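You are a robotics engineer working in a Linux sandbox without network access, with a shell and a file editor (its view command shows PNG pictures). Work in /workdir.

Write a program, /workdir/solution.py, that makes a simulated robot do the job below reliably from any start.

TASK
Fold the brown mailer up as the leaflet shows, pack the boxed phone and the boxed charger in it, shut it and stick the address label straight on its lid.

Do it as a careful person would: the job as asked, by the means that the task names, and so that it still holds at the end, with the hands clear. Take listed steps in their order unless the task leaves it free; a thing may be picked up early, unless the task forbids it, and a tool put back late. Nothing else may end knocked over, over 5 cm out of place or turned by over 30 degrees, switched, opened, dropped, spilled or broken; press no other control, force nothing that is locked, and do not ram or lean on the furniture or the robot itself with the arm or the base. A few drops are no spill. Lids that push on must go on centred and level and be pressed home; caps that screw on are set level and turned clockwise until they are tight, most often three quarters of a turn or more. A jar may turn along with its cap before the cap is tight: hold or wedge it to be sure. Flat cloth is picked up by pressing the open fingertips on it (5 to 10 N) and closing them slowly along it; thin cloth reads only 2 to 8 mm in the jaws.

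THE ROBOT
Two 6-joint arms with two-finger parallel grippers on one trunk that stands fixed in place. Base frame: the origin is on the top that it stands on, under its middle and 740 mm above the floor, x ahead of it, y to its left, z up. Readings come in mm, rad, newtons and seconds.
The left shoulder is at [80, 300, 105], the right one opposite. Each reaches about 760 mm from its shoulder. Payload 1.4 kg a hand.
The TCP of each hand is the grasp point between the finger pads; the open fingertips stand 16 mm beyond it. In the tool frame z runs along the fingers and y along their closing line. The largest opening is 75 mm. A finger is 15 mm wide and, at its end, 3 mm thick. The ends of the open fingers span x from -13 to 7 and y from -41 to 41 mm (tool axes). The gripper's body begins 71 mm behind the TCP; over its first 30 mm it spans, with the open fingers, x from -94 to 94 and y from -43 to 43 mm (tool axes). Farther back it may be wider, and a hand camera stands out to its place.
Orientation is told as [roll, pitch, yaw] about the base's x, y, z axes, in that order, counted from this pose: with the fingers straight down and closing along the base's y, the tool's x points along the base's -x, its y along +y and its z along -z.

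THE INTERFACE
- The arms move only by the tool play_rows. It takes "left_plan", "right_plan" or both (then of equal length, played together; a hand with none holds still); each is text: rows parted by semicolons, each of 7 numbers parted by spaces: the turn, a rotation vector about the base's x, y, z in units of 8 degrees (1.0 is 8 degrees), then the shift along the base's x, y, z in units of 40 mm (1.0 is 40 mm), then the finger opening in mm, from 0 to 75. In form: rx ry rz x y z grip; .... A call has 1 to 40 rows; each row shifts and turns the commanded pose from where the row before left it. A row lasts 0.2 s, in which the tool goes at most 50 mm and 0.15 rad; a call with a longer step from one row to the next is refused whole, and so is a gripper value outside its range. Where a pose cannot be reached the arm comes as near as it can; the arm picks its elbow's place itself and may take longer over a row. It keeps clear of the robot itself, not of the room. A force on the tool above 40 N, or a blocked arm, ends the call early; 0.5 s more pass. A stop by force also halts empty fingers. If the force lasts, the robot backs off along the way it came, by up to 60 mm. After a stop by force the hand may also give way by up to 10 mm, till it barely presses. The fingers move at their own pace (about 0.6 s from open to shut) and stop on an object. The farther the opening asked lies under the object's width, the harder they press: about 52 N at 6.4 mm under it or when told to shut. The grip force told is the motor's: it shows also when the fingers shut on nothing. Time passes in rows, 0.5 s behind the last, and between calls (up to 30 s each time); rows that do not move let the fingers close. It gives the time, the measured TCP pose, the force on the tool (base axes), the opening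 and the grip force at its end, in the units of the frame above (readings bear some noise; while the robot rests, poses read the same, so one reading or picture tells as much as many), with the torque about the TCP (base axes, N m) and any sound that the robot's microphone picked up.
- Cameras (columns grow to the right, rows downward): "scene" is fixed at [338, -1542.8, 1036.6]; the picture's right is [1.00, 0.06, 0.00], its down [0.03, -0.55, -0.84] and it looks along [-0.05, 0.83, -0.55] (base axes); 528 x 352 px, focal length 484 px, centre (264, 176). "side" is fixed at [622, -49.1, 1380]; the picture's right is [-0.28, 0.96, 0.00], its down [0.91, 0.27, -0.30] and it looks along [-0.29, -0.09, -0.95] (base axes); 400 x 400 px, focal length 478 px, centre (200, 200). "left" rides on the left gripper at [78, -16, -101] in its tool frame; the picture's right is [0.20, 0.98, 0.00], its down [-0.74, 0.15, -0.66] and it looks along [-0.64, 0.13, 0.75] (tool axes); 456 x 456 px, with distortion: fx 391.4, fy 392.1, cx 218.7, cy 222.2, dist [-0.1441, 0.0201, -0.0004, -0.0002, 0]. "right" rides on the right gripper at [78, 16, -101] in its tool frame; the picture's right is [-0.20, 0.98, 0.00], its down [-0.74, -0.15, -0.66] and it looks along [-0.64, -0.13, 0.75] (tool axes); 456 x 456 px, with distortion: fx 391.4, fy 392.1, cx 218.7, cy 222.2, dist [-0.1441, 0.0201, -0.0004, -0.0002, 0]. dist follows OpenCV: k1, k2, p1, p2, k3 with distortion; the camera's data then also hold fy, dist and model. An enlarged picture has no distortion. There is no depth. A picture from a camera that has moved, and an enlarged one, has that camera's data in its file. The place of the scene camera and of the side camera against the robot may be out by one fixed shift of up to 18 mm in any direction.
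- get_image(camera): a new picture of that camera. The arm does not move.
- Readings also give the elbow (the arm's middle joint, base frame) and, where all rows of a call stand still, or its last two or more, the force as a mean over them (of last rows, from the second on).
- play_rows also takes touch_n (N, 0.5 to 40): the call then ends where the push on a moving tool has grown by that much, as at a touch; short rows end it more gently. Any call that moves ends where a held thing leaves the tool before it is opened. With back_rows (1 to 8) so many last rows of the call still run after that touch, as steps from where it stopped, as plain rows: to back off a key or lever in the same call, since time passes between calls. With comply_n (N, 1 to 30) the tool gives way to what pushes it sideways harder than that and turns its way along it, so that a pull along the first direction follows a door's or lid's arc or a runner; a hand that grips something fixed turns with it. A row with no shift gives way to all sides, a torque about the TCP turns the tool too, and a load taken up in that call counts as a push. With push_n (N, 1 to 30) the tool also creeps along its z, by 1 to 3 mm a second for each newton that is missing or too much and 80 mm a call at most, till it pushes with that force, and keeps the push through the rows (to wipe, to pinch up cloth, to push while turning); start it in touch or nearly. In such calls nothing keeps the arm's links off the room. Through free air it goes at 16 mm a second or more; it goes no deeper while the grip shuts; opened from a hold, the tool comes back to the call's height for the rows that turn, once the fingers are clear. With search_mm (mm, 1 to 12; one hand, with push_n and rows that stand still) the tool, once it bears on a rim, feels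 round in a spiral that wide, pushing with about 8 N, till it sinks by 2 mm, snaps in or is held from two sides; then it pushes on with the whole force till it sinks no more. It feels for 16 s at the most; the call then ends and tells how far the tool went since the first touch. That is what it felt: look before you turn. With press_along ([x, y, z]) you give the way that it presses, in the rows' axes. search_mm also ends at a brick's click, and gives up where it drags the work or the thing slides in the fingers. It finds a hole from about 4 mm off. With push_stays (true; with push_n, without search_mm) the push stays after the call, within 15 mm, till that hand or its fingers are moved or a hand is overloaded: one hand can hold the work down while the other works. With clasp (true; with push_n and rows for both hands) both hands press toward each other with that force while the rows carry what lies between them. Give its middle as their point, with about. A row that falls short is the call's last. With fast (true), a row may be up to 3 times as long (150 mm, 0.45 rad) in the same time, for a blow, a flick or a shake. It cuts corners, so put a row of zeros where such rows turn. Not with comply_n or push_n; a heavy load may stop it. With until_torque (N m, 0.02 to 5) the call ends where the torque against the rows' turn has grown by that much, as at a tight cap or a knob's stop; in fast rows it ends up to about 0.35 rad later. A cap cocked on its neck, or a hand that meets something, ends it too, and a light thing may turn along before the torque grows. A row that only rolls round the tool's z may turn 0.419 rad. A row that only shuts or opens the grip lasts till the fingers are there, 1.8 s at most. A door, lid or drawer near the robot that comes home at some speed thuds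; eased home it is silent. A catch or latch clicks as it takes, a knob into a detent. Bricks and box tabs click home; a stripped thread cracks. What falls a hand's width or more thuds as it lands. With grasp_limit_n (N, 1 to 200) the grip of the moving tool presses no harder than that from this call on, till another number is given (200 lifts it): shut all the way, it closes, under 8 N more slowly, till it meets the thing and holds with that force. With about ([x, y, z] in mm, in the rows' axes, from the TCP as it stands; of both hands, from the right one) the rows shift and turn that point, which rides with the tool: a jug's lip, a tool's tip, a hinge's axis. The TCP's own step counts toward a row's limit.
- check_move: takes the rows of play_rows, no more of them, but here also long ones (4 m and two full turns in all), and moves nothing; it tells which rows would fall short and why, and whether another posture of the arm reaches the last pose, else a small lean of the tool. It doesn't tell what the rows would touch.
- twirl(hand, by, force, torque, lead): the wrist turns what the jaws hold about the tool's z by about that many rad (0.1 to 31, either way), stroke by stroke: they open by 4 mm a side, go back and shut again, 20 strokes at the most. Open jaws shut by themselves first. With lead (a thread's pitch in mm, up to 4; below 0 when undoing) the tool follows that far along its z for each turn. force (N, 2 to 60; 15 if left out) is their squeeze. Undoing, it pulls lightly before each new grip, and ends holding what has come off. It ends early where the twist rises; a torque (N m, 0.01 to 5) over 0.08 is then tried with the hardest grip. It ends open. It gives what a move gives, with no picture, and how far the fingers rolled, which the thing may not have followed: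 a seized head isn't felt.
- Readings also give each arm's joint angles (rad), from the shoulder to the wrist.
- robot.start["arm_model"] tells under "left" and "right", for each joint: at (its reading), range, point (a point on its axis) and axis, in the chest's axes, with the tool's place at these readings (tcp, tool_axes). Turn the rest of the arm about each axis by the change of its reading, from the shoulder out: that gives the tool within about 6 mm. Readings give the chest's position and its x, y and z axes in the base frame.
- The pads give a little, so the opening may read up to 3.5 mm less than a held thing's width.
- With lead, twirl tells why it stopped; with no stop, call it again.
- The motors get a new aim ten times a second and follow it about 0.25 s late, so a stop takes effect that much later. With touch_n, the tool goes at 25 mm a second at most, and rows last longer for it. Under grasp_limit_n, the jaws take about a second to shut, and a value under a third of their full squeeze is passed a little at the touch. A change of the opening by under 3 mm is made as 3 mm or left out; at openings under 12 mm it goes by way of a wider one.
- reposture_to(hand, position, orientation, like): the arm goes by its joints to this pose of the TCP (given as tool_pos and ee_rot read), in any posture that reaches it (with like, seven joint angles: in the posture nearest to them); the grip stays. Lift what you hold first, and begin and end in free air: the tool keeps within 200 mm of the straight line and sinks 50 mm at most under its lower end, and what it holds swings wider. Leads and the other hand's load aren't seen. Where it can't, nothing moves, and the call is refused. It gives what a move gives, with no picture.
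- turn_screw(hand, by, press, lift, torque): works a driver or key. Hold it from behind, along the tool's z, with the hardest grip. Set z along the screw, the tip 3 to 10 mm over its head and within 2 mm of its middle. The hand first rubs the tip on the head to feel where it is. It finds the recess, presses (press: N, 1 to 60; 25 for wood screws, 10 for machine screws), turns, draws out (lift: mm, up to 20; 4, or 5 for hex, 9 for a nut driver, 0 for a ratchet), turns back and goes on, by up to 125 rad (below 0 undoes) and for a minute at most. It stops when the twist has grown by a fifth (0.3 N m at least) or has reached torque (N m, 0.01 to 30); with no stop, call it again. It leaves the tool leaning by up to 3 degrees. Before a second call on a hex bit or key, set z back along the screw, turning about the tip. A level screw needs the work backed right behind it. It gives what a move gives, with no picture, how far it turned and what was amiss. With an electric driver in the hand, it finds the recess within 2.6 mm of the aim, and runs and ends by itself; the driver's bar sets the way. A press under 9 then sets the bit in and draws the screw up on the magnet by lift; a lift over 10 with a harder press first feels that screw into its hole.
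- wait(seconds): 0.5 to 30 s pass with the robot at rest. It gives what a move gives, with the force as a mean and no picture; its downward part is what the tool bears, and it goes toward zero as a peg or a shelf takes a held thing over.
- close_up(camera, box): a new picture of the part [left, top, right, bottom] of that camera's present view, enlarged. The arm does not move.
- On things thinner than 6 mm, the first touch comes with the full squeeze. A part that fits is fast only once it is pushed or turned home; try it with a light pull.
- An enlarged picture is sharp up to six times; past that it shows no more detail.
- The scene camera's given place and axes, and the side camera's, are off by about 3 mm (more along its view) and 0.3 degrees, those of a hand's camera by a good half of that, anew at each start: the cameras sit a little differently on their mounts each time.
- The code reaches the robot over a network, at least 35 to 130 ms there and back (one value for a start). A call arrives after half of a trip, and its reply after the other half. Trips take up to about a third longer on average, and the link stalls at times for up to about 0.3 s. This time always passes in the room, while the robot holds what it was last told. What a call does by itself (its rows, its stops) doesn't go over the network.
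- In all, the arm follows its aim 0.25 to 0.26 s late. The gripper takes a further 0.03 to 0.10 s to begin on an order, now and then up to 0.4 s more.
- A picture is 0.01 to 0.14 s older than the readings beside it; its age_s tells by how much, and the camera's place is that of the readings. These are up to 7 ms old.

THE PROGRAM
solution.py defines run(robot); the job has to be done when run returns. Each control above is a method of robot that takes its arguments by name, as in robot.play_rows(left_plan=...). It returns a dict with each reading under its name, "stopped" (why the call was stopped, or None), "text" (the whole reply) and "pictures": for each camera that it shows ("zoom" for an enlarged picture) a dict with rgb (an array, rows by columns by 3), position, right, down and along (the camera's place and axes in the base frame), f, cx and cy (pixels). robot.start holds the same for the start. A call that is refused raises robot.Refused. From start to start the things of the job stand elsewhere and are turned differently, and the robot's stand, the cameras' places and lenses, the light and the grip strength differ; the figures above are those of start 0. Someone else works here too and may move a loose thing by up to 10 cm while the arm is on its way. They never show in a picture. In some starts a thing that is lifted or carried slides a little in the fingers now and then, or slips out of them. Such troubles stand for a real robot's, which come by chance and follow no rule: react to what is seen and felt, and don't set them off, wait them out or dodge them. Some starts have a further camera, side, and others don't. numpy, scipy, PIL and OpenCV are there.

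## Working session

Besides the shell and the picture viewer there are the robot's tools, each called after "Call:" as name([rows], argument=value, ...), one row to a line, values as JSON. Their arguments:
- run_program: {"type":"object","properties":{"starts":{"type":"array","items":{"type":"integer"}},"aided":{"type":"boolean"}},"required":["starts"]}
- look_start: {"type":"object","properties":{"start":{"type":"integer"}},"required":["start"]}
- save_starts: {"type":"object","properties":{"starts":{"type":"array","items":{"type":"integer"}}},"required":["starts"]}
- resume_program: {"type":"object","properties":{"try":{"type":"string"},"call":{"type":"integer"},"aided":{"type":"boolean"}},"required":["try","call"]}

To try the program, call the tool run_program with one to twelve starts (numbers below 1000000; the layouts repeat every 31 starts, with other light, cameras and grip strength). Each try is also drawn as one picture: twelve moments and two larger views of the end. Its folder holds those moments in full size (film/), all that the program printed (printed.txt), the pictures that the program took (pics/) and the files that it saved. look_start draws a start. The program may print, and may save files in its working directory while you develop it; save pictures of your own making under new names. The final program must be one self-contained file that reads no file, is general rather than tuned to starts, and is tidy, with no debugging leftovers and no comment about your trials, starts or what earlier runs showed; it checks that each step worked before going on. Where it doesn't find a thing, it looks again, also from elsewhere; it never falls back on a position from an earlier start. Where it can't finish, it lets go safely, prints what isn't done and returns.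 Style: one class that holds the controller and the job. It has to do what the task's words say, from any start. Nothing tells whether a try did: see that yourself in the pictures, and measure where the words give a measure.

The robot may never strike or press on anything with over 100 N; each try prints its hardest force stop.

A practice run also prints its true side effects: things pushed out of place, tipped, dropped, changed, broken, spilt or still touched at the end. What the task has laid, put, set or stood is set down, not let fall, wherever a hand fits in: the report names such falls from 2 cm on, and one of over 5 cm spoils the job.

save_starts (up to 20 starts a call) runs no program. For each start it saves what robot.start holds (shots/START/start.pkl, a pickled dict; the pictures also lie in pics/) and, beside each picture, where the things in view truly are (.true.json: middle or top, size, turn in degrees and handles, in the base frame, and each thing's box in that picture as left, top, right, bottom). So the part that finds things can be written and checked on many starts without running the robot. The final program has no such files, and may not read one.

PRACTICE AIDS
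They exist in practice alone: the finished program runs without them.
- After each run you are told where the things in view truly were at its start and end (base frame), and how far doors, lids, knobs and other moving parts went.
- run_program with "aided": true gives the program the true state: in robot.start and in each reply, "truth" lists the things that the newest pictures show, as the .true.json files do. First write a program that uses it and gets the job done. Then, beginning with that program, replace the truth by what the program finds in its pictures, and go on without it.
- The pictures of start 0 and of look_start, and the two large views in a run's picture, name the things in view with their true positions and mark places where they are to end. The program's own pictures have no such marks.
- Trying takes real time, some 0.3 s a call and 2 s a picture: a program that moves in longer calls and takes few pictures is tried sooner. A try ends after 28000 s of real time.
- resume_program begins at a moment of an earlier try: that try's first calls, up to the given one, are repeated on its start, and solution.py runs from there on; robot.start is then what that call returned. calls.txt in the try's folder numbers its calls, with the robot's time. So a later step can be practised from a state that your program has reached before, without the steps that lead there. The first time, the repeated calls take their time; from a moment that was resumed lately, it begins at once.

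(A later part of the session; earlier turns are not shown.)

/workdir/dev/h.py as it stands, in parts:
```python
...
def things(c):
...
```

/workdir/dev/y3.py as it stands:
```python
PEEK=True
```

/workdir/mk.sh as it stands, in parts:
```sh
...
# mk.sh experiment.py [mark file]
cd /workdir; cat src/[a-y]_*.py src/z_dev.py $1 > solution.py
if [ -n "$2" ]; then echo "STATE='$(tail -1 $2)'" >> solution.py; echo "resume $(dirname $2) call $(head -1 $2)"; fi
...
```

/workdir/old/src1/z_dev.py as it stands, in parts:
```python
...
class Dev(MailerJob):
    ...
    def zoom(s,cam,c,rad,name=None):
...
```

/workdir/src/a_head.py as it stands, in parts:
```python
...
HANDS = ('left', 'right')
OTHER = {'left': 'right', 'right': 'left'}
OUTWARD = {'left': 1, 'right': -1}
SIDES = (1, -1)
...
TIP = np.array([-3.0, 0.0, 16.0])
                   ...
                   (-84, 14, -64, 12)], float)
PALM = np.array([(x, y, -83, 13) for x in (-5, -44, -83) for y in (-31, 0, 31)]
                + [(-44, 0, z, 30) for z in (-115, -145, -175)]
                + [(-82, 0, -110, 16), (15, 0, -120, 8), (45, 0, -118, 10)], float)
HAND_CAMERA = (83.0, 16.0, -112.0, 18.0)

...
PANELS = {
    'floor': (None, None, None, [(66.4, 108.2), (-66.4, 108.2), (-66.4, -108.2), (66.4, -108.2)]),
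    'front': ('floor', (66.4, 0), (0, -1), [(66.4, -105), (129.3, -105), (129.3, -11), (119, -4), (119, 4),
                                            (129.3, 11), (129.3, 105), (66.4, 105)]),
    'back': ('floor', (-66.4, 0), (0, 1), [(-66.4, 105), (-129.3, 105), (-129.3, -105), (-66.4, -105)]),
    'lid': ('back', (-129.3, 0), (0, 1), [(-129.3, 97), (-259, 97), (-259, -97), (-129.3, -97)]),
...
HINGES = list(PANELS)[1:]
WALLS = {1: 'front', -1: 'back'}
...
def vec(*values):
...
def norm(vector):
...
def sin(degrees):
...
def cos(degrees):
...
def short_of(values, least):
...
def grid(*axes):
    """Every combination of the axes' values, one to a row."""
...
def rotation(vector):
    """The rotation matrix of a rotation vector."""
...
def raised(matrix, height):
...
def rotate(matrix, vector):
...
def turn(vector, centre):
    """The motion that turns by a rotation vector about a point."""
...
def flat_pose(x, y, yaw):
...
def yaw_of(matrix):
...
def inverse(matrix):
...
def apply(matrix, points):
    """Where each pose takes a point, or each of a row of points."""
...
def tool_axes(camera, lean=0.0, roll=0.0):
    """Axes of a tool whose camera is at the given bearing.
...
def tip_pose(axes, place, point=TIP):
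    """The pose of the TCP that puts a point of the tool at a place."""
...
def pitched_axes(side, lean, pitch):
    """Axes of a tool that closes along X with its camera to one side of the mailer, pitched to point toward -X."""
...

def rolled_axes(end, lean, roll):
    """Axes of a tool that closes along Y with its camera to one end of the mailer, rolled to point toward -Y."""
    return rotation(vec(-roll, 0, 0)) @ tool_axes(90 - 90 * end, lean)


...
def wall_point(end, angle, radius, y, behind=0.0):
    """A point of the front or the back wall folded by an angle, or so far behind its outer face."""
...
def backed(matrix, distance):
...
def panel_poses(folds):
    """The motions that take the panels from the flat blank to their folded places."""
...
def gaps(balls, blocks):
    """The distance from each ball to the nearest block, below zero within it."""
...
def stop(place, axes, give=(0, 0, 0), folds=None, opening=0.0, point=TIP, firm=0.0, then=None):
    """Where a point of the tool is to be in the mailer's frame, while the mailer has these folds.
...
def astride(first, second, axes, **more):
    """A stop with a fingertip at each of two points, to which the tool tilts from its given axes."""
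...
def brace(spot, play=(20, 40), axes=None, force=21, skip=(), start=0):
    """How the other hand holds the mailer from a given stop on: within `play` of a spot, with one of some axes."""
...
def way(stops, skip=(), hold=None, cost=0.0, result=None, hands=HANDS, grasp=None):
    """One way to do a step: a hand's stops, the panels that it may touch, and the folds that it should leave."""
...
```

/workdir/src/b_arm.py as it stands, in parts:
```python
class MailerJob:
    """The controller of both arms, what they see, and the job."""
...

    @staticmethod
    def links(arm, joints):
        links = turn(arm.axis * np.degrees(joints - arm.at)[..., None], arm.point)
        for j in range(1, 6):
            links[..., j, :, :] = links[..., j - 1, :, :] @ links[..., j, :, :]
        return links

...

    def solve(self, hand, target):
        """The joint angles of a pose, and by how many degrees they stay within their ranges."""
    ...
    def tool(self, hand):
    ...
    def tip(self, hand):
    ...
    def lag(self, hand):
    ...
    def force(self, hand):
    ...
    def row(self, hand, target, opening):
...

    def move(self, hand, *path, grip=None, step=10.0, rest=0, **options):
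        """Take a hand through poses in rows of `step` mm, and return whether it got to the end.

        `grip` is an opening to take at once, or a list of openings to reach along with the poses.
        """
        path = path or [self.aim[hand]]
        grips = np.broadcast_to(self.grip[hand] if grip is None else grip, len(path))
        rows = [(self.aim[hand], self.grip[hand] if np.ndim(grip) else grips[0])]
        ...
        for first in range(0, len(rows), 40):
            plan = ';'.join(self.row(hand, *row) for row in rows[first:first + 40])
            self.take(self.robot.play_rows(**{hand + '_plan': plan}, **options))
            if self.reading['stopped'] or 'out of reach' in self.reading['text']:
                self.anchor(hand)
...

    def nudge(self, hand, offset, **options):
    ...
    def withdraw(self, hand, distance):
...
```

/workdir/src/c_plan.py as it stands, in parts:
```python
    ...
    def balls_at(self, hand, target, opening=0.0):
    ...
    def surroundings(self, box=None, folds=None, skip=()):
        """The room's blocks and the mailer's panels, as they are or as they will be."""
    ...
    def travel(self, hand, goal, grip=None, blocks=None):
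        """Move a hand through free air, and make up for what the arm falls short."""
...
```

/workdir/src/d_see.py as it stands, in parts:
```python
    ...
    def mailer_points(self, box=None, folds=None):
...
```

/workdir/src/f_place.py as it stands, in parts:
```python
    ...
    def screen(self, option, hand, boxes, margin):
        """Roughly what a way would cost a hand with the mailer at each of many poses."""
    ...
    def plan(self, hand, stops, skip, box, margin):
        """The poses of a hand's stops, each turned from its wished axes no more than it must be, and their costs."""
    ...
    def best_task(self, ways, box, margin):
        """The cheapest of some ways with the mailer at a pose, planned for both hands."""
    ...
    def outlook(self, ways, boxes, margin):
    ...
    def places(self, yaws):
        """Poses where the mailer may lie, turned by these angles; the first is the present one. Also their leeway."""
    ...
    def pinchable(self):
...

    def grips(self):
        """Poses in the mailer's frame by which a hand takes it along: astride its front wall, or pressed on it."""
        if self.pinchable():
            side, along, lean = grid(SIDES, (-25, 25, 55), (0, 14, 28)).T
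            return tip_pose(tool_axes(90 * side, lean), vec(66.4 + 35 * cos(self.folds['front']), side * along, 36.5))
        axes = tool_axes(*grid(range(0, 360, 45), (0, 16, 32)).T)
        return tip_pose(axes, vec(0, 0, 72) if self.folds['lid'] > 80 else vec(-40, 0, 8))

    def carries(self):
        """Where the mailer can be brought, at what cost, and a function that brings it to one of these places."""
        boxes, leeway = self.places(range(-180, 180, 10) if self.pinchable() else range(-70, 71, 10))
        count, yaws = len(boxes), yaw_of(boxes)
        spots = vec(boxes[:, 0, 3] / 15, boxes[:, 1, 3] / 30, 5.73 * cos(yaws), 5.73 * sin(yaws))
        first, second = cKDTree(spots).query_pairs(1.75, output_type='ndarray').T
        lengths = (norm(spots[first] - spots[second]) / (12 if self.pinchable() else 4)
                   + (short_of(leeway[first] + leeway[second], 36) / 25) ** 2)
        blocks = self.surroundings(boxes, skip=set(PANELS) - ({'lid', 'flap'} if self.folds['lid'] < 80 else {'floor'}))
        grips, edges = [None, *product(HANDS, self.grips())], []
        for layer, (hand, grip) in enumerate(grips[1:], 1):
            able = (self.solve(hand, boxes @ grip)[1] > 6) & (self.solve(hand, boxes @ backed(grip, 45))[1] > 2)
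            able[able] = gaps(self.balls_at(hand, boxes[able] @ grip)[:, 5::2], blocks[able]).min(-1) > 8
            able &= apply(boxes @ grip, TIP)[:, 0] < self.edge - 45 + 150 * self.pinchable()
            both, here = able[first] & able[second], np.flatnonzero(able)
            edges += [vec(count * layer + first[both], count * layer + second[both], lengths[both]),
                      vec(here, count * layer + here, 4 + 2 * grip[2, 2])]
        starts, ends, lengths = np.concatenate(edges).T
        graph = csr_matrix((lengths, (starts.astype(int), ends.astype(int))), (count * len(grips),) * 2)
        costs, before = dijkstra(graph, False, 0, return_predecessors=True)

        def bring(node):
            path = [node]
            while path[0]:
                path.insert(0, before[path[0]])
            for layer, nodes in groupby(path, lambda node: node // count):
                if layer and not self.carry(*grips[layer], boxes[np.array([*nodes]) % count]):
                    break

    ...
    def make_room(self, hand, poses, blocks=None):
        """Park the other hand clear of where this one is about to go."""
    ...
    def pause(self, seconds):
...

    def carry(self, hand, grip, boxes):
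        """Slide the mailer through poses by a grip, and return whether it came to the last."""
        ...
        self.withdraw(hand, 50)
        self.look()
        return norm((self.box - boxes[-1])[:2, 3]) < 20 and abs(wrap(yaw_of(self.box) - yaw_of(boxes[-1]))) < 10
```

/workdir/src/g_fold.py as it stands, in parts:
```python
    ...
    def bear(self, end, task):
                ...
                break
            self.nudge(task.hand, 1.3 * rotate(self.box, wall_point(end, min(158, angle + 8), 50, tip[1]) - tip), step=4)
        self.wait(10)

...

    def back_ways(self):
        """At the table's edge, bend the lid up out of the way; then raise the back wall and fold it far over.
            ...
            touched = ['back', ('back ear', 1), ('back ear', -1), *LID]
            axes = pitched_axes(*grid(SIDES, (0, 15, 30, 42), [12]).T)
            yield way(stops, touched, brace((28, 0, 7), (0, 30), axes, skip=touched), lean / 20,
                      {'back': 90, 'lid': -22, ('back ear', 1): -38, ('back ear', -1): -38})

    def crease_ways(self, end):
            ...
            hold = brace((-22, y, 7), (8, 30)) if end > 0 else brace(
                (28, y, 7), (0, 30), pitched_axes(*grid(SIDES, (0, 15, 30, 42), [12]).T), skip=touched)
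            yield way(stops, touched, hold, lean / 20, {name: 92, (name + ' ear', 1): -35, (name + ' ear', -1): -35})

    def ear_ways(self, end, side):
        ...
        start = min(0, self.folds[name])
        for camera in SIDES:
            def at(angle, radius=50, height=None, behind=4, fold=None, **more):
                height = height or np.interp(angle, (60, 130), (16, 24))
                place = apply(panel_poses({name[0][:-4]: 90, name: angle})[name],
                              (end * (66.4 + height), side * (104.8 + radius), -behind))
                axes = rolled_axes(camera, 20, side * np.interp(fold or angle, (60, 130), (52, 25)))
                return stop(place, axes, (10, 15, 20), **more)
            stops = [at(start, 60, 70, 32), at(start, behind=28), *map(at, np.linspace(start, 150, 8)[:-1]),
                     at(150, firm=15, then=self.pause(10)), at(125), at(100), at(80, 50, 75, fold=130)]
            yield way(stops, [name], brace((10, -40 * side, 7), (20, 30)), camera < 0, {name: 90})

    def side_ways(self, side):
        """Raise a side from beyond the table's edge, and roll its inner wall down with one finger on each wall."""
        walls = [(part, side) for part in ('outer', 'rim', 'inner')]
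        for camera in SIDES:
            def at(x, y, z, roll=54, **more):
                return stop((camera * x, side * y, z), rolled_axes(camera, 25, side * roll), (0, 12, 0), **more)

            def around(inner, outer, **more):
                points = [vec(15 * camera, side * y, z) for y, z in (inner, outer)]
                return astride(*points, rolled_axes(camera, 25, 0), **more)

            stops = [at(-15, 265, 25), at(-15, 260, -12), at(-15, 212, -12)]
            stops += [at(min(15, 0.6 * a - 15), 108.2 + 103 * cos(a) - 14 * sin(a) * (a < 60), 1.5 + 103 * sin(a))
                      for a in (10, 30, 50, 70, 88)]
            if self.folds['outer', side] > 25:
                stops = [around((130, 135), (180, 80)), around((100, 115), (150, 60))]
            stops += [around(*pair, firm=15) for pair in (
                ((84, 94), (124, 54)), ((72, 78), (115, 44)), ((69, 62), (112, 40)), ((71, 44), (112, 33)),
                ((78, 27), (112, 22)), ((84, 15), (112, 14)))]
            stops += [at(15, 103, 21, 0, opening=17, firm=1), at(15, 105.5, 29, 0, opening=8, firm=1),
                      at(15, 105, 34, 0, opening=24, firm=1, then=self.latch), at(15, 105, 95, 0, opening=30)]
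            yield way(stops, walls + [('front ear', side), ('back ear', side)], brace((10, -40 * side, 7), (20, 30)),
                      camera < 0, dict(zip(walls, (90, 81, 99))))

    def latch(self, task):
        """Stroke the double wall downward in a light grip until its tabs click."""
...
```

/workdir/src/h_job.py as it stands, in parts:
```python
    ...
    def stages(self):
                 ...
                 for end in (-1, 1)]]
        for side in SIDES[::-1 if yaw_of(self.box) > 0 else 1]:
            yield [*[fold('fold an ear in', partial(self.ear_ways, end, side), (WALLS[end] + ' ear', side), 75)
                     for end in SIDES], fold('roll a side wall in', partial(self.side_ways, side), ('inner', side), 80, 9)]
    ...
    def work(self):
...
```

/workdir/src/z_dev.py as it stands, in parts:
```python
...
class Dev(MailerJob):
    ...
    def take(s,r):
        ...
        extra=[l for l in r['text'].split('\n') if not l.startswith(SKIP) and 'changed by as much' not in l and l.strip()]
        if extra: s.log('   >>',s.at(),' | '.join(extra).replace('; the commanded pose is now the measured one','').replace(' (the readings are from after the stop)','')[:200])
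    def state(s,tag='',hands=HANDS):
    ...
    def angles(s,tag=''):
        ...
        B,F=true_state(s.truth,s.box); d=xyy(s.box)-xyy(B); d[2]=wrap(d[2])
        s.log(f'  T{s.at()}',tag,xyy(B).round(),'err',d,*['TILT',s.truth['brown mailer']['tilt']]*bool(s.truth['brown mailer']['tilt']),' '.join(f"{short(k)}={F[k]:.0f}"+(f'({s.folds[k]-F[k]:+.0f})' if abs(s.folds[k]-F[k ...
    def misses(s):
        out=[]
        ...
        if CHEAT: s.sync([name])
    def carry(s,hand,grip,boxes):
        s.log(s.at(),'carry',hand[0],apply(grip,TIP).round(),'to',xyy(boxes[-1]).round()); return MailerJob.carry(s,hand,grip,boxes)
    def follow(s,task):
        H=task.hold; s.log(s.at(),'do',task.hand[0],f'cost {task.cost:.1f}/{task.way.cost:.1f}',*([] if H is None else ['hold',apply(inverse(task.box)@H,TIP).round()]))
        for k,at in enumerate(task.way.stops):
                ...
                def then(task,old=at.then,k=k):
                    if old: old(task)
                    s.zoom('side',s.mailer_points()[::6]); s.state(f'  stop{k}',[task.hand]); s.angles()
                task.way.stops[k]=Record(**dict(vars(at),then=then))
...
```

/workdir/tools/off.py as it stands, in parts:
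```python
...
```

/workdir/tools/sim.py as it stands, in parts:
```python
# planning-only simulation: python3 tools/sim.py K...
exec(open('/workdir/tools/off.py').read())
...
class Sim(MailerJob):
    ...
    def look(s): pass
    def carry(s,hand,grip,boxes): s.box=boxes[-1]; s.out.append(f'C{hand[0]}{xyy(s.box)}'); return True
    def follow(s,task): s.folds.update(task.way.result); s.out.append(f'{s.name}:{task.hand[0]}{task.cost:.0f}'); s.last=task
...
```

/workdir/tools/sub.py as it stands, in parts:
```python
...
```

```bash
cd /workdir && python3 - <<'E'
import sys; sys.path.insert(0,'tools')
from sub import *
cut('src/a_head.py',"PALM = np","HAND_CAMERA","""PALM = np.array([(x, y, -83, 13) for x in (-5, -31, -57, -83) for y in (-31, 31)]
                + [(-44, 0, z, 30) for z in (-100, -125, -150, -175)]
                + [(-82, 0, -105, 17), (-5, 0, -88, 15)] + [(x, 0, -119, 10) for x in (12, 32, 52)], float)
""")
sub('src/b_arm.py',"def move(self, hand, *path, grip=None, step=10.0, rest=0, **options):","def move(self, hand, *path, grip=None, step=10.0, rest=0, both=False, **options):",
"""reach along with the poses.
""","""reach along with the poses. With `both`, the
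        other hand goes along as if the two were one body.
""","""        path = path or [self.aim[hand]]
""","""        path, other = path or [self.aim[hand]], inverse(self.aim[hand]) @ self.aim[OTHER[hand]]
""","""            plan = ';'.join(self.row(hand, *row) for row in rows[first:first + 40])
            self.take(self.robot.play_rows(**{hand + '_plan': plan}, **options))
""","""            plans = {hand + '_plan': ';'.join(self.row(hand, *row) for row in rows[first:first + 40])}
            if both:
                plans[OTHER[hand] + '_plan'] = ';'.join(self.row(OTHER[hand], target @ other, opening)
                                                        for target, opening in rows[first:first + 40])
            self.take(self.robot.play_rows(**plans, **options))
""")
cut('src/f_place.py',"    def grips(self):","        starts, ends, lengths","""    def grips(self):
        \"\"\"Ways to take the mailer along, each with its hands' poses in the mailer's frame.

        One hand pinches the front wall once that stands. Else one presses on the mailer, or two where it is to turn.
        \"\"\"
        if self.pinchable():
            side, along, lean = grid(SIDES, (-25, 25, 55), (0, 14, 28)).T
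            poses = tip_pose(tool_axes(90 * side, lean), vec(66.4 + 35 * cos(self.folds['front']), side * along, 36.5))
            return [{hand: grip} for hand in HANDS for grip in poses]
        all_axes, left = tool_axes(*grid(range(0, 360, 45), (0, 16, 32)).T), np.sign(self.box[1, 1])
        spot = vec(0, 0, 72) if self.folds['lid'] > 80 else vec(-40, 0, 8)
        pairs = [{hand: tip_pose(axes, vec(-40, 125 * left * OUTWARD[hand], 8)) for hand in HANDS} for axes in all_axes]
        return [{hand: tip_pose(axes, spot)} for hand in HANDS for axes in all_axes] + pairs * (self.folds['back'] < 20)

    def carries(self):
        \"\"\"Where the mailer can be brought, at what cost, and a function that brings it to one of these places.\"\"\"
        boxes, leeway = self.places(range(-180, 180, 10) if self.pinchable() else range(-50, 51, 10))
        count, yaws = len(boxes), yaw_of(boxes)
        spots = vec(boxes[:, 0, 3] / 15, boxes[:, 1, 3] / 30, 5.73 * cos(yaws), 5.73 * sin(yaws))
        first, second = cKDTree(spots).query_pairs(1.75, output_type='ndarray').T
        lengths = (norm(spots[first] - spots[second]) / (12 if self.pinchable() else 4)
                   + (short_of(leeway[first] + leeway[second], 36) / 25) ** 2)
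        blocks = self.surroundings(boxes, skip=set(PANELS) - ({'lid', 'flap'} if self.folds['lid'] < 80 else {'floor'}))
        grips, edges = [None, *self.grips()], []
        for layer, hands in enumerate(grips[1:], 1):
            able = np.ones(count, bool)
            for hand, grip in hands.items():
                able &= (self.solve(hand, boxes @ grip)[1] > 6) & (self.solve(hand, boxes @ backed(grip, 45))[1] > 2)
                able[able] = gaps(self.balls_at(hand, boxes[able] @ grip)[:, 5::2], blocks[able]).min(-1) > 8
                able &= apply(boxes @ grip, TIP)[:, 0] < self.edge - 25 + 130 * self.pinchable()
            turning = self.pinchable() or len(hands) > 1
            both, here = able[first] & able[second] & (turning | (abs(yaws[first] - yaws[second]) < 1)), np.flatnonzero(able)
            edges += [vec(count * layer + first[both], count * layer + second[both], lengths[both]),
                      vec(here, count * layer + here, 3.5 + len(hands) / 2 + 2 * grip[2, 2])]
""")
sub('src/f_place.py',"self.carry(*grips[layer], ","self.carry(grips[layer], ")
cut('src/f_place.py',"    def carry(self, hand","        self.look()","""    def carry(self, grips, boxes):
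        \"\"\"Slide the mailer through poses by some hands' grips, and return whether it came to the last.\"\"\"
        for hand, grip in grips.items():
            if hand == next(iter(grips)):
                self.make_room(hand, boxes[::2] @ grip, self.surroundings(boxes[::2]).reshape(-1, 4, 4))
            self.travel(hand, self.box @ backed(grip, 45), 40 * self.pinchable())
        poses = np.array([self.box, *boxes[1:]]) @ grip
        if all(self.move(hand, self.box @ grip) for hand, grip in grips.items()):
            if self.pinchable():
                self.move(hand, grip=0)
                self.move(hand, *raised(poses, 7), poses[-1], step=9)
            else:
                pressed = {'push_n': 11, 'press_along': [0, 0, -1], 'step': 5, 'both': len(grips) > 1}
                self.move(hand, *poses[[0] * 7], *poses, **pressed)
                self.nudge(hand, self.lag(hand) * (1, 1, 0), rest=2, **pressed)
            box = self.tool(hand) @ inverse(grip)
            self.box = flat_pose(*box[:2, 3], yaw_of(box))
        for hand in grips:
            self.move(hand, grip=30 * self.pinchable())
            self.withdraw(hand, 50)
""")
sub('src/g_fold.py',"""            self.nudge(task.hand, 1.3 * rotate(self.box, wall_point(end, min(158, angle + 8), 50, tip[1]) - tip), step=4)
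""","""            ahead = wall_point(end, min(158, angle + 8), 50, tip[1]) - tip
            if not self.nudge(task.hand, 1.3 * rotate(self.box, ahead), step=4):
                break
""","""            axes = pitched_axes(*grid(SIDES, (0, 15, 30, 42), [12]).T)
            yield way(stops, touched, brace((28, 0, 7), (0, 30), axes, skip=touched), lean / 20,
""","""            yield way(stops, touched, self.lid_brace(side, touched), lean / 20,
""","""brace(
                (28, y, 7), (0, 30), pitched_axes(*grid(SIDES, (0, 15, 30, 42), [12]).T), skip=touched)
""","""self.lid_brace(side, touched)
""","""    def back_ways(self):""","""    @staticmethod
    def lid_brace(side, touched):
        \"\"\"A hold that leans so far aside that the rising lid meets the hand's flank, and not the wrist over it.\"\"\"
        return brace((28, 25 * side, 7), (0, 15), pitched_axes(side, vec(36, 42), 12), skip=touched)

    def back_ways(self):""")
sub('src/z_dev.py',"""    def carry(s,hand,grip,boxes):
        s.log(s.at(),'carry',hand[0],apply(grip,TIP).round(),'to',xyy(boxes[-1]).round()); return MailerJob.carry(s,hand,grip,boxes)""","""    def carry(s,grips,boxes):
        s.log(s.at(),'carry',*[f'{h[0]}{apply(g,TIP).round()}' for h,g in grips.items()],'to',xyy(boxes[-1]).round()); return MailerJob.carry(s,grips,boxes)
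    def peek(s,tag,hand):
        s.zoom('side',s.mailer_points()[::6]); R=s.box[:3,:3].T
        s.log(f"   {s.at()} {tag} {hand[0]}{apply(inverse(s.box),s.tip(hand)).round()} lag{(R@s.lag(hand)).round()} F{(R@s.force(hand)).round()} w{s.opening(hand):.0f}",s.changes())
    def changes(s):
        if 'brown mailer' not in s.truth: return ''
        B,F=true_state(s.truth,s.box); old=getattr(s,'F0',{}); d=xyy(inverse(s.box)@B); out=[f'box{d.round()}']*bool(norm(d)>2.5)+[f'{short(k)}={v:.0f}' for k,v in F.items() if abs(v-old.get(k,0))>1.5]
        s.F0={**old,**{k:v for k,v in F.items() if abs(v-old.get(k,0))>1.5}}; return ' '.join(out+['TILT']*bool(s.truth['brown mailer']['tilt']))
    def latch(s,task):
        s.loud=PEEK; MailerJob.latch(s,task); s.loud=False
    def move(s,hand,*a,**k):
        r=MailerJob.move(s,hand,*a,**k)
        if getattr(s,'loud',0): s.peek('mv',hand)
        return r""","""s.zoom('side',s.mailer_points()[::6]); s.state(f'  stop{k}',[task.hand]); s.angles()""","""s.peek(f's{k}',task.hand)""",
"""        s.log(f'  T{s.at()}',tag,xyy(B).round(),'err',d,*['TILT',s.truth['brown mailer']['tilt']]*bool(s.truth['brown mailer']['tilt']),' '.join(f"{short(k)}={F[k]:.0f}"+(f'({s.folds[k]-F[k]:+.0f})' if abs(s.folds[k]-F[k])>3.5 else '') for k in HINGES if k in F and max(abs(F[k]),abs(s.folds[k]))>4))
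""","""        old=getattr(s,'F1',{}); s.F1=dict(F); s.F0=dict(F)
        s.log(f'  T{s.at()}',tag,xyy(B).round(),*['err',d.round()]*bool(norm(d)>2.5),*['TILT',s.truth['brown mailer']['tilt']]*bool(s.truth['brown mailer']['tilt']),' '.join(f"{short(k)}={F[k]:.0f}"+(f'({s.folds[k]-F[k]:+.0f})' if abs(s.folds[k]-F[k])>4.5 else '') for k in HINGES if k in F and max(abs(F[k]-old.get(k,0)),abs(s.folds[k]-F[k])-2)>2.5))
""","""        if extra: s.log('   >>',s.at(),' | '.join(extra)""","""        key=re.sub(r'[-\\d.]+','',' '.join(extra)); same=key==getattr(s,'key',''); s.key=key
        if extra and not same: s.log('   >>',s.at(),' | '.join(extra).replace(', approached as far as the arm can','')""",
"""['hold',apply(inverse(task.box)@H,TIP).round()]""","""['hold',apply(inverse(task.box)@H,TIP).round(),'z',(inverse(task.box)@H)[:3,2]]""")
sub('tools/sim.py',"def carry(s,hand,grip,boxes): s.box=boxes[-1]; s.out.append(f'C{hand[0]}{xyy(s.box)}')","def carry(s,grips,boxes): s.box=boxes[-1]; s.out.append(f'C{\"\".join(h[0] for h in grips)}{xyy(s.box)}')")
E
export OMP_NUM_THREADS=1; (python3 tools/sim.py 0 1 2 > /tmp/s1.txt 2>&1 &) ; python3 tools/sim.py 5 28 3; sleep 5; cat /tmp/s1.txt
```

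```text
5 30s Clr[327 -157 -28] raisfron:r1 Cr[327 -157 -118] raisback:l2 creafron:r1 Cr[372 -187 -18] foldear:l3 foldear:l6 Cr[342 -127 -158] rollside:r1 Cr[327 -217 152] foldear:l0 foldear:l4 rollside:l0 Cr[297 -67 172] foldflap:l0 foldwing:r1 foldwing:l0 Cr[297 -67 -128] Cr[342 -97 -48] packphon:r0 packchar:r0 shutlid:r3 sticlabe:r0
28 1s !!raisfron the arms find no way to do it
3 24s Cr[315 -212 27] raisfron:l1 Cr[345 -62 97] raisback:r2 creafron:l0 Cr[315 -62 147] foldear:l0 foldear:l4 rollside:l0 Cr[330 -32 -153] foldear:r0 foldear:r4 rollside:r0 foldflap:l1 Cr[315 -32 167] foldwing:r0 foldwing:l1 Cr[330 -32 -113] Cr[360 -62 -43] packphon:r0 packchar:r0 shutlid:r2 sticlabe:r0
0 25s Cr[308 -131 -20] raisfron:r1 Cr[338 -161 -100] raisback:l1 creafron:r0 Cr[323 -101 -150] foldear:r0 foldear:r4 rollside:r1 Cr[323 -161 150] foldear:l0 foldear:l4 rollside:l0 Cr[293 -11 -170] foldflap:l0 foldwing:r1 foldwing:l0 Cl[308 -11 -80] Cr[368 -41 -40] packphon:r1 packchar:r1 shutlid:r2 sticlabe:r0
```

```bash
cd /workdir && python3 - <<'E'
import sys; sys.path.insert(0,'tools')
from sub import *
cut('src/g_fold.py',"        for camera in SIDES:\n            def at(angle, radius","    def latch(","""
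        def at(angle, radius=50, height=None, behind=4, fold=None, **more):
            height = height or np.interp(angle, (60, 130), (16, 24))
            place = apply(panel_poses({WALLS[end]: 90, name: angle})[name],
                          (end * (66.4 + height), side * (104.8 + radius), -behind))
            return stop(place, rolled_axes(20, side * np.interp(fold or angle, (60, 130), (52, 25))), (10, 15, 20), **more)

        stops = [at(start, 60, 70, 32), at(start, behind=28), *map(at, np.linspace(start, 150, 8)[:-1]),
                 at(150, firm=15, then=self.pause(10)), at(125), at(100), at(80, 50, 75, fold=130)]
        yield way(stops, [name], brace((10, -40 * side, 7), (20, 30)), result={name: 90})

    def side_ways(self, side):
        \"\"\"Raise a side from beyond the table's edge, and roll its inner wall down with one finger on each wall.\"\"\"
        walls = [(part, side) for part in ('outer', 'rim', 'inner')]

        def at(x, y, z, roll=54, **more):
            return stop((x, side * y, z), rolled_axes(25, side * roll), (0, 12, 0), **more)

        def around(inner, outer, **more):
            return astride(*[vec(15, side * y, z) for y, z in (inner, outer)], rolled_axes(25, 0), **more)

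        stops = [at(-15, 265, 25), at(-15, 260, -12), at(-15, 212, -12)]
        stops += [at(min(15, 0.6 * a - 15), 108.2 + 103 * cos(a) - 14 * sin(a) * (a < 60), 1.5 + 103 * sin(a))
                  for a in (10, 30, 50, 70, 88)]
        if self.folds['outer', side] > 25:
            stops = [around((130, 135), (180, 80)), around((100, 115), (150, 60))]
        stops += [around(*pair, firm=15) for pair in (
            ((84, 94), (124, 54)), ((72, 78), (115, 44)), ((69, 62), (112, 40)), ((71, 44), (112, 33)),
            ((78, 27), (112, 22)), ((84, 15), (112, 14)))]
        stops += [at(15, 103, 21, 0, opening=17, firm=1), at(15, 105.5, 29, 0, opening=8, firm=1),
                  at(15, 105, 34, 0, opening=24, firm=1, then=self.latch), at(15, 105, 95, 0, opening=30)]
        yield way(stops, walls + [('front ear', side), ('back ear', side)], brace((10, -40 * side, 7), (20, 30)),
                  result=dict(zip(walls, (90, 81, 99))))

""")
sub('src/a_head.py','''def rolled_axes(end, lean, roll):
    """Axes of a tool that closes along Y with its camera to one end of the mailer, rolled to point toward -Y."""
    return rotation(vec(-roll, 0, 0)) @ tool_axes(90 - 90 * end, lean)''','''def rolled_axes(lean, roll):
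    """Axes of a tool that closes along Y with its camera to the mailer's front, rolled to point toward -Y."""
    return rotation(vec(-roll, 0, 0)) @ tool_axes(0, lean)''')
E
cat /tmp/s1.txt; ./mk.sh dev/y3.py; export OMP_NUM_THREADS=1; (python3 tools/dry.py 1 > /tmp/d1.txt 2>&1 &); python3 tools/sim.py 5; sleep 20; grep -E "carry|EXC|end|do " /tmp/d1.txt | cut -c1-140
```

```text
0 25s Cr[308 -131 -20] raisfron:r1 Cr[338 -161 -100] raisback:l1 creafron:r0 Cr[323 -101 -150] foldear:r0 foldear:r4 rollside:r1 Cr[323 -161 150] foldear:l0 foldear:l4 rollside:l0 Cr[293 -11 -170] foldflap:l0 foldwing:r1 foldwing:l0 Cl[308 -11 -80] Cr[368 -41 -40] packphon:r1 packchar:r1 shutlid:r2 sticlabe:r0
1 36s Clr[308 -226 31] raisfron:l1 Cr[338 -346 -99] raisback:l2 Cr[338 -166 -99] creafron:r0 Cr[353 -46 -39] foldear:l4 foldear:l6 rollside:l24 Cr[353 -106 21] foldear:r3 foldear:r6 Cr[308 -106 141] rollside:l0 Cr[293 -196 -179] foldflap:l0 Cr[308 -106 161] foldwing:r1 foldwing:l0 Cr[323 -106 -149] Cr[353 -76 -49] packphon:r0 packchar:r0 shutlid:r3 sticlabe:r0
5 35s Clr[327 -157 -28] raisfron:r1 Cr[327 -157 -118] raisback:l2 creafron:r1 Cr[342 -187 32] foldear:l0 foldear:l3 Cr[342 -127 -158] rollside:r1 Cr[327 -217 152] foldear:l0 foldear:l4 rollside:l0 Cr[297 -67 172] foldflap:l0 foldwing:r1 foldwing:l0 Cr[297 -67 -128] Cr[342 -97 -48] packphon:r0 packchar:r0 shutlid:r3 sticlabe:r0
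#0 0s carry l[-40. 125.   8.] r[ -40. -125.    8.] to [ 308. -226.   31.]
#13 35s do l cost 1.0/0.8 hold [-20. -22.   7.] z [ 0.2  0.3 -0.9]
#23 63s carry r[ 80. -55.  36.] to [ 338. -346.  -99.]
#31 90s do l cost 2.1/0.8 hold [ 28. -25.   7.] z [-0.2  0.6 -0.8]
#48 146s carry r[ 80. -55.  36.] to [ 338. -166.  -99.]
#56 166s do r cost 0.3/0.0 hold [-14. -25.   7.] z [ 0.1  0.2 -1. ]
#69 213s carry r[ 65. -55.  36.] to [ 338. -226.   31.]
#76 234s do l cost 0.3/0.0 hold [ 10. -40.   7.] z [ 0.  0. -1.]
#88 278s do l cost 3.5/0.0 hold [ 10. -40.   7.] z [ 0.  0. -1.]
EXC RuntimeError('the arms find no way to do it') exp:1645>work:1538>carry_out:1643>carry_out:1528>require:300
end #100 327s real 22 cpu 17
```

```bash
cd /workdir && cat > /tmp/t2.py <<'E'
import sys
ks=list(map(int,sys.argv[1:])); sys.argv=sys.argv[:1]
exec(open('/workdir/tools/sim.py').read().split("if __name__")[0])
class S(Sim):
    def carry_out(s,step,later):
        s.step=step; s.later=later; Sim.carry_out(s,step,later)
for k in ks:
    c=S(k)
    try: c.work()
    except RuntimeError as e:
        print(k,' '.join(c.out),c.name,e)
        print({n:xyy(F) for n,F in c.things.items()},c.edge,c.wall)
        boxes,costs,_=c.carries(); ways=c.step.ways(); own=c.outlook(ways,boxes,9)
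        print(len(boxes),np.isfinite(costs).sum(),(own<40).sum(),'leeway0',c.leeway(c.box[None]))
        for i in np.argsort(own)[:400:25]: print(xyy(boxes[i]),round(own[i],1),round(costs[i],1),round(c.best_task(ways,boxes[i],8).cost,1))
        print('reachable')
        for i in np.argsort(own+costs)[:40:5]: print(xyy(boxes[i]),round(own[i],1),round(costs[i],1),round(c.best_task(ways,boxes[i],8).cost,1))
        pickle.dump((c.box,c.folds,c.things,c.packed),open(f'/tmp/st{k}.pkl','wb'))
E
export OMP_NUM_THREADS=1; (python3 /tmp/t2.py 28 > /tmp/s28.txt 2>&1 &); python3 /tmp/t2.py 1; cat /tmp/s28.txt
```

```text
1 Clr[ 308. -226.   31.] raisfron:l1 Cr[ 338. -346.  -99.] raisback:l2 Cr[ 338. -166.  -99.] creafron:r0 Cr[ 338. -226.   31.] foldear:l0 foldear:l3 rollside the arms find no way to do it
{'phone': array([ 299., -630.,  112.]), 'charger': array([ 157., -593.,  177.]), 'label': array([287., 117.,  12.]), 'feeder': array([250., 109.,  12.])} 410 436
2882 2710 0 leeway0 [41.6]
[ 338. -226. -159.] 43.8 7.2 inf
[ 218.  -46. -109.] 275.4 7.1 inf
[ 218. -166. -129.] 482.3 9.8 inf
[ 293. -256. -159.] 660.0 10.0 inf
[ 248. -166. -149.] 899.6 11.8 inf
[ 218. -196. -139.] 1032.4 10.2 inf
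[ 383. -106.  -19.] 1206.8 5.3 inf
[ 263.  -76. -109.] 1396.1 5.6 inf
[ 293. -226.  -39.] 1514.9 7.1 inf
[ 383. -166.   -9.] 1652.6 4.9 inf
[ 263. -286. -159.] 1778.7 10.1 inf
[ 233. -106.  -99.] 1920.6 5.4 inf
[ 248. -166.  -39.] 2013.6 4.9 inf
[ 263. -166. -109.] 2124.5 5.4 inf
[ 338. -196.  -19.] 2251.4 4.5 inf
[ 248. -196. -109.] 2353.1 7.1 inf
reachable
[ 338. -226. -159.] 43.8 7.2 inf
[ 323. -196. -149.] 80.5 6.4 inf
[ 263. -166. -139.] 118.4 9.8 inf
[ 338. -256. -159.] 178.7 7.2 inf
[ 278. -196. -149.] 247.1 12.6 inf
[ 218.  -46. -109.] 275.4 7.1 inf
[ 338. -196. -159.] 312.2 7.2 inf
[ 338. -256. -169.] 340.0 7.6 inf
28  raisfron the arms find no way to do it
{'phone': array([ 315., -657., -119.]), 'charger': array([ 142., -611.,  -59.]), 'label': array([332., 119.,  24.]), 'feeder': array([297., 104.,  24.])} 410 436
757 1 223 leeway0 [57.4]
[ 384. -170.   47.] 0.8 inf 2.1
[ 384. -230.   27.] 0.8 inf 0.9
[ 339. -170.   47.] 1.6 inf 2.8
[ 339. -290.   47.] 1.8 inf 1.9
[ 339. -260.   17.] 1.8 inf 1.5
[ 399. -230.   47.] 1.8 inf 1.9
[ 399. -320.   27.] 2.3 inf 1.9
[ 339. -290.   37.] 2.7 inf 3.0
[ 324. -230.   17.] 17.7 inf 14.0
[ 399. -320.  -53.] 41.1 inf inf
[ 279. -260.   47.] 46.1 inf inf
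[ 294. -320.  -23.] 56.7 inf inf
[ 369. -320.   17.] 69.4 inf inf
[ 384. -350.  -33.] 90.4 inf inf
[ 399. -260.   17.] 108.2 inf inf
[ 324. -290.   -3.] 130.3 inf inf
reachable
[ 249. -290.   -3.] 931.7 0.0 inf
[ 234. -290.  -13.] 1056.8 inf inf
[ 249. -290.  -23.] 462.8 inf inf
[ 249. -290.   27.] 428.3 inf inf
[ 249. -290.  -33.] 404.2 inf inf
[ 249. -260.    7.] 789.6 inf inf
[ 234. -290.  -33.] 761.5 inf inf
[ 234. -290.   27.] 794.4 inf inf
```

```bash
cd /workdir && cat > /tmp/t3.py <<'E'
import sys
sys.argv=sys.argv[:1]
exec(open('/workdir/tools/sim.py').read().split("if __name__")[0])
c=Sim(1); c.box,c.folds,c.things,c.packed=pickle.load(open('/tmp/st1.pkl','rb'))
c.things={'phone':c.things['phone']}
for x0 in (-15,-48):
  w=list(c.side_ways(1))[0]
  for at,a in zip(w.stops[:8],(0,0,0,10,30,50,70,88)): at.place[0]=x0+(15-x0)*min(1,a/50)
  print('x0',x0)
  for yaw in (-130,-140,-150,-160,-170):
    out=[]
    for y in (-280,-220,-160,-100,-40,20,80):
        xs=np.arange(250,400,10.); B=flat_pose(xs,y,yaw); o=c.screen(w,'right',B,9); ok=xs[(o<12)&(c.leeway(B)>3)]
        out.append(f'{y}:{ok.min():.0f}-{ok.max():.0f}' if len(ok) else '')
    print(yaw,*out)
for B in (flat_pose(338,-226,-159),flat_pose(325,-160,-150),flat_pose(310,-220,-150)):
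    P,cost=c.plan('right',w.stops,w.skip,B,8); print(xyy(B),cost.round()); print(np.degrees(c.solve('right',P[[0,1,2,5,7,9,13,17]])[0]).round())
print(np.degrees(c.arms['right'].range).round())
E
OMP_NUM_THREADS=1 python3 /tmp/t3.py
```

```text
x0 -15
-130      20:260-280 80:260-300
-140     -40:280-320 20:280-340 80:280-340
-150    -100:310-340 -40:310-340 20:310-340 80:310-340
-160    -100:340-340 -40:340-340 20:340-340 80:340-340
-170       
x0 -48
-130      20:250-270 80:250-280
-140     -40:260-320 20:260-340 80:260-340
-150    -100:280-340 -40:280-340 20:280-340 80:280-340
-160   -160:310-340 -100:310-340 -40:310-340 20:310-340 80:310-340
-170       
[ 338. -226. -159.] [ 4. 21.  1.  2.  2.  2.  2.  1.  0.  0.  0.  0.  0.  0.  0.  0.  0.  0.]
[[-41.  59.  58.  78.  23. -46.]
 [-40.  65.  54.  81.  26. -49.]
 [-35.  60.  62.  81.  31. -50.]
 [-41.  32.  91.  80.  28. -53.]
 [-35.  22. 100.  78.  29. -47.]
 [-25.  18. 104.  67.  46. -40.]
 [ -9.  -2. 130.  31.  76. -27.]
 [ -9.  -7. 115.  50.  78. -28.]]
[ 325. -160. -150.] [3. 6. 1. 1. 1. 1. 1. 0. 0. 0. 0. 0. 0. 0. 0. 0. 0. 0.]
[[-29.  59.  57.  79.  25. -44.]
 [-27.  65.  53.  82.  28. -48.]
 [-23.  58.  65.  77.  31. -46.]
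 [-27.  32.  91.  79.  29. -49.]
 [-20.  24.  96.  80.  32. -44.]
 [-12.  16. 106.  62.  46. -35.]
 [  5.  -2. 130.  30.  78. -22.]
 [  5.  -6. 115.  48.  80. -23.]]
[ 310. -220. -150.] [102.  94.   8.   4.   5.  12.   8.   4.   0.   0.   0.   0.   0.   0.   0.   0.   0.   0.]
[[-37.  64.  49.  90.  24. -55.]
 [-37.  65.  56.  82.  23. -54.]
 [-32.  59.  66.  81.  28. -55.]
 [-40.  33.  94.  83.  25. -61.]
 [-35.  21. 103.  80.  26. -56.]
 [-22.  20. 102.  73.  47. -49.]
 [ -8.  -4. 131.  34.  73. -35.]
 [ -9.  -9. 117.  52.  75. -36.]]
[[-148.  -88.    2.  -88.    2. -118.]
 [ 173.  118.  175.   88.  178.  118.]]
```

```bash
cd /workdir && python3 - <<'E'
import sys; sys.path.insert(0,'tools')
from sub import *
sub('src/g_fold.py',"rolled_axes(25, side * roll), (0, 12, 0), **more)","rolled_axes(25, side * roll), (0, 12 + roll / 7, 0), **more)",
"[at(-15, 265, 25), at(-15, 260, -12), at(-15, 212, -12)]","[at(-42, 265, 25), at(-42, 260, -12), at(-42, 212, -12)]",
"min(15, 0.6 * a - 15)","min(15, 1.2 * a - 42)")
sub('src/h_job.py',"""        for side in SIDES[::-1 if yaw_of(self.box) > 0 else 1]:
""","""        boxes, costs, _ = self.carries()
        for side in sorted(SIDES, key=lambda side: min(costs + self.outlook([*self.side_ways(side)], boxes, 9))):
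""")
cut('src/f_place.py',"        spot = vec(0, 0, 72)","\n    def carries","""        if self.folds['lid'] > 80:
            return [{hand: tip_pose(axes, vec(0, 0, 72))} for hand in HANDS for axes in all_axes]
        return [{hand: tip_pose(axes, vec(x, 125 * left * OUTWARD[hand] * (len(hands) - 1), 8)) for hand in hands}
                for hands in [*zip(HANDS), *[HANDS] * (self.folds['back'] < 20)] for x in (-40, 40) for axes in all_axes]
""")
E
export OMP_NUM_THREADS=1; (python3 tools/sim.py 28 2 > /tmp/s1.txt 2>&1 &); python3 tools/sim.py 1 3; sleep 3; cat /tmp/s1.txt; ./mk.sh dev/y3.py
```

```text
1 27s Clr[308 -226 31] raisfron:l1 Cr[338 -346 -99] raisback:l2 Cr[338 -166 -99] creafron:r0 Cr[323 -226 -179] Cr[323 -256 161] foldear:l0 foldear:l4 rollside:l0 Cr[323 -106 -159] foldear:r0 foldear:r4 rollside:r0 foldflap:l0 Cr[308 -106 161] foldwing:r1 foldwing:l0 Cr[323 -106 -149] Cr[353 -76 -49] packphon:r0 packchar:r0 shutlid:r3 sticlabe:r0
3 29s Cr[315 -212 27] raisfron:l1 Cr[345 -62 97] raisback:r2 creafron:l0 Cr[300 -62 147] foldear:l0 foldear:l4 rollside:l0 Cr[315 -32 -153] foldear:r0 foldear:r4 rollside:r0 Cr[315 -32 177] foldflap:l0 foldwing:r0 foldwing:l0 Cr[330 -32 -133] Cr[360 -62 -43] packphon:r0 packchar:r0 shutlid:r2 sticlabe:r0
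28 34s Clr[294 -260 -23] raisfron:r3 Cr[339 -380 -103] raisback:l3 Cr[339 -170 -103] creafron:r0 Cr[339 -260 27] foldear:l0 foldear:l3 Cr[249 -80 -133] rollside:r1 Cr[309 -290 157] foldear:l1 foldear:l5 rollside:l1 Cr[309 -170 -143] foldflap:l0 Cr[324 -110 167] foldwing:r1 foldwing:l0 Cr[324 -110 -123] Cr[354 -80 -43] packphon:r0 packchar:r0 shutlid:r2 sticlabe:r0
```

```bash
cd /workdir && export OMP_NUM_THREADS=1; nohup python3 tools/sim.py 4 6 7 8 9 10 11 12 13 14 15 16 17 18 19 20 21 22 23 24 25 26 27 29 30 > /tmp/sall.txt 2>&1 &
```

```text
(no output)
```

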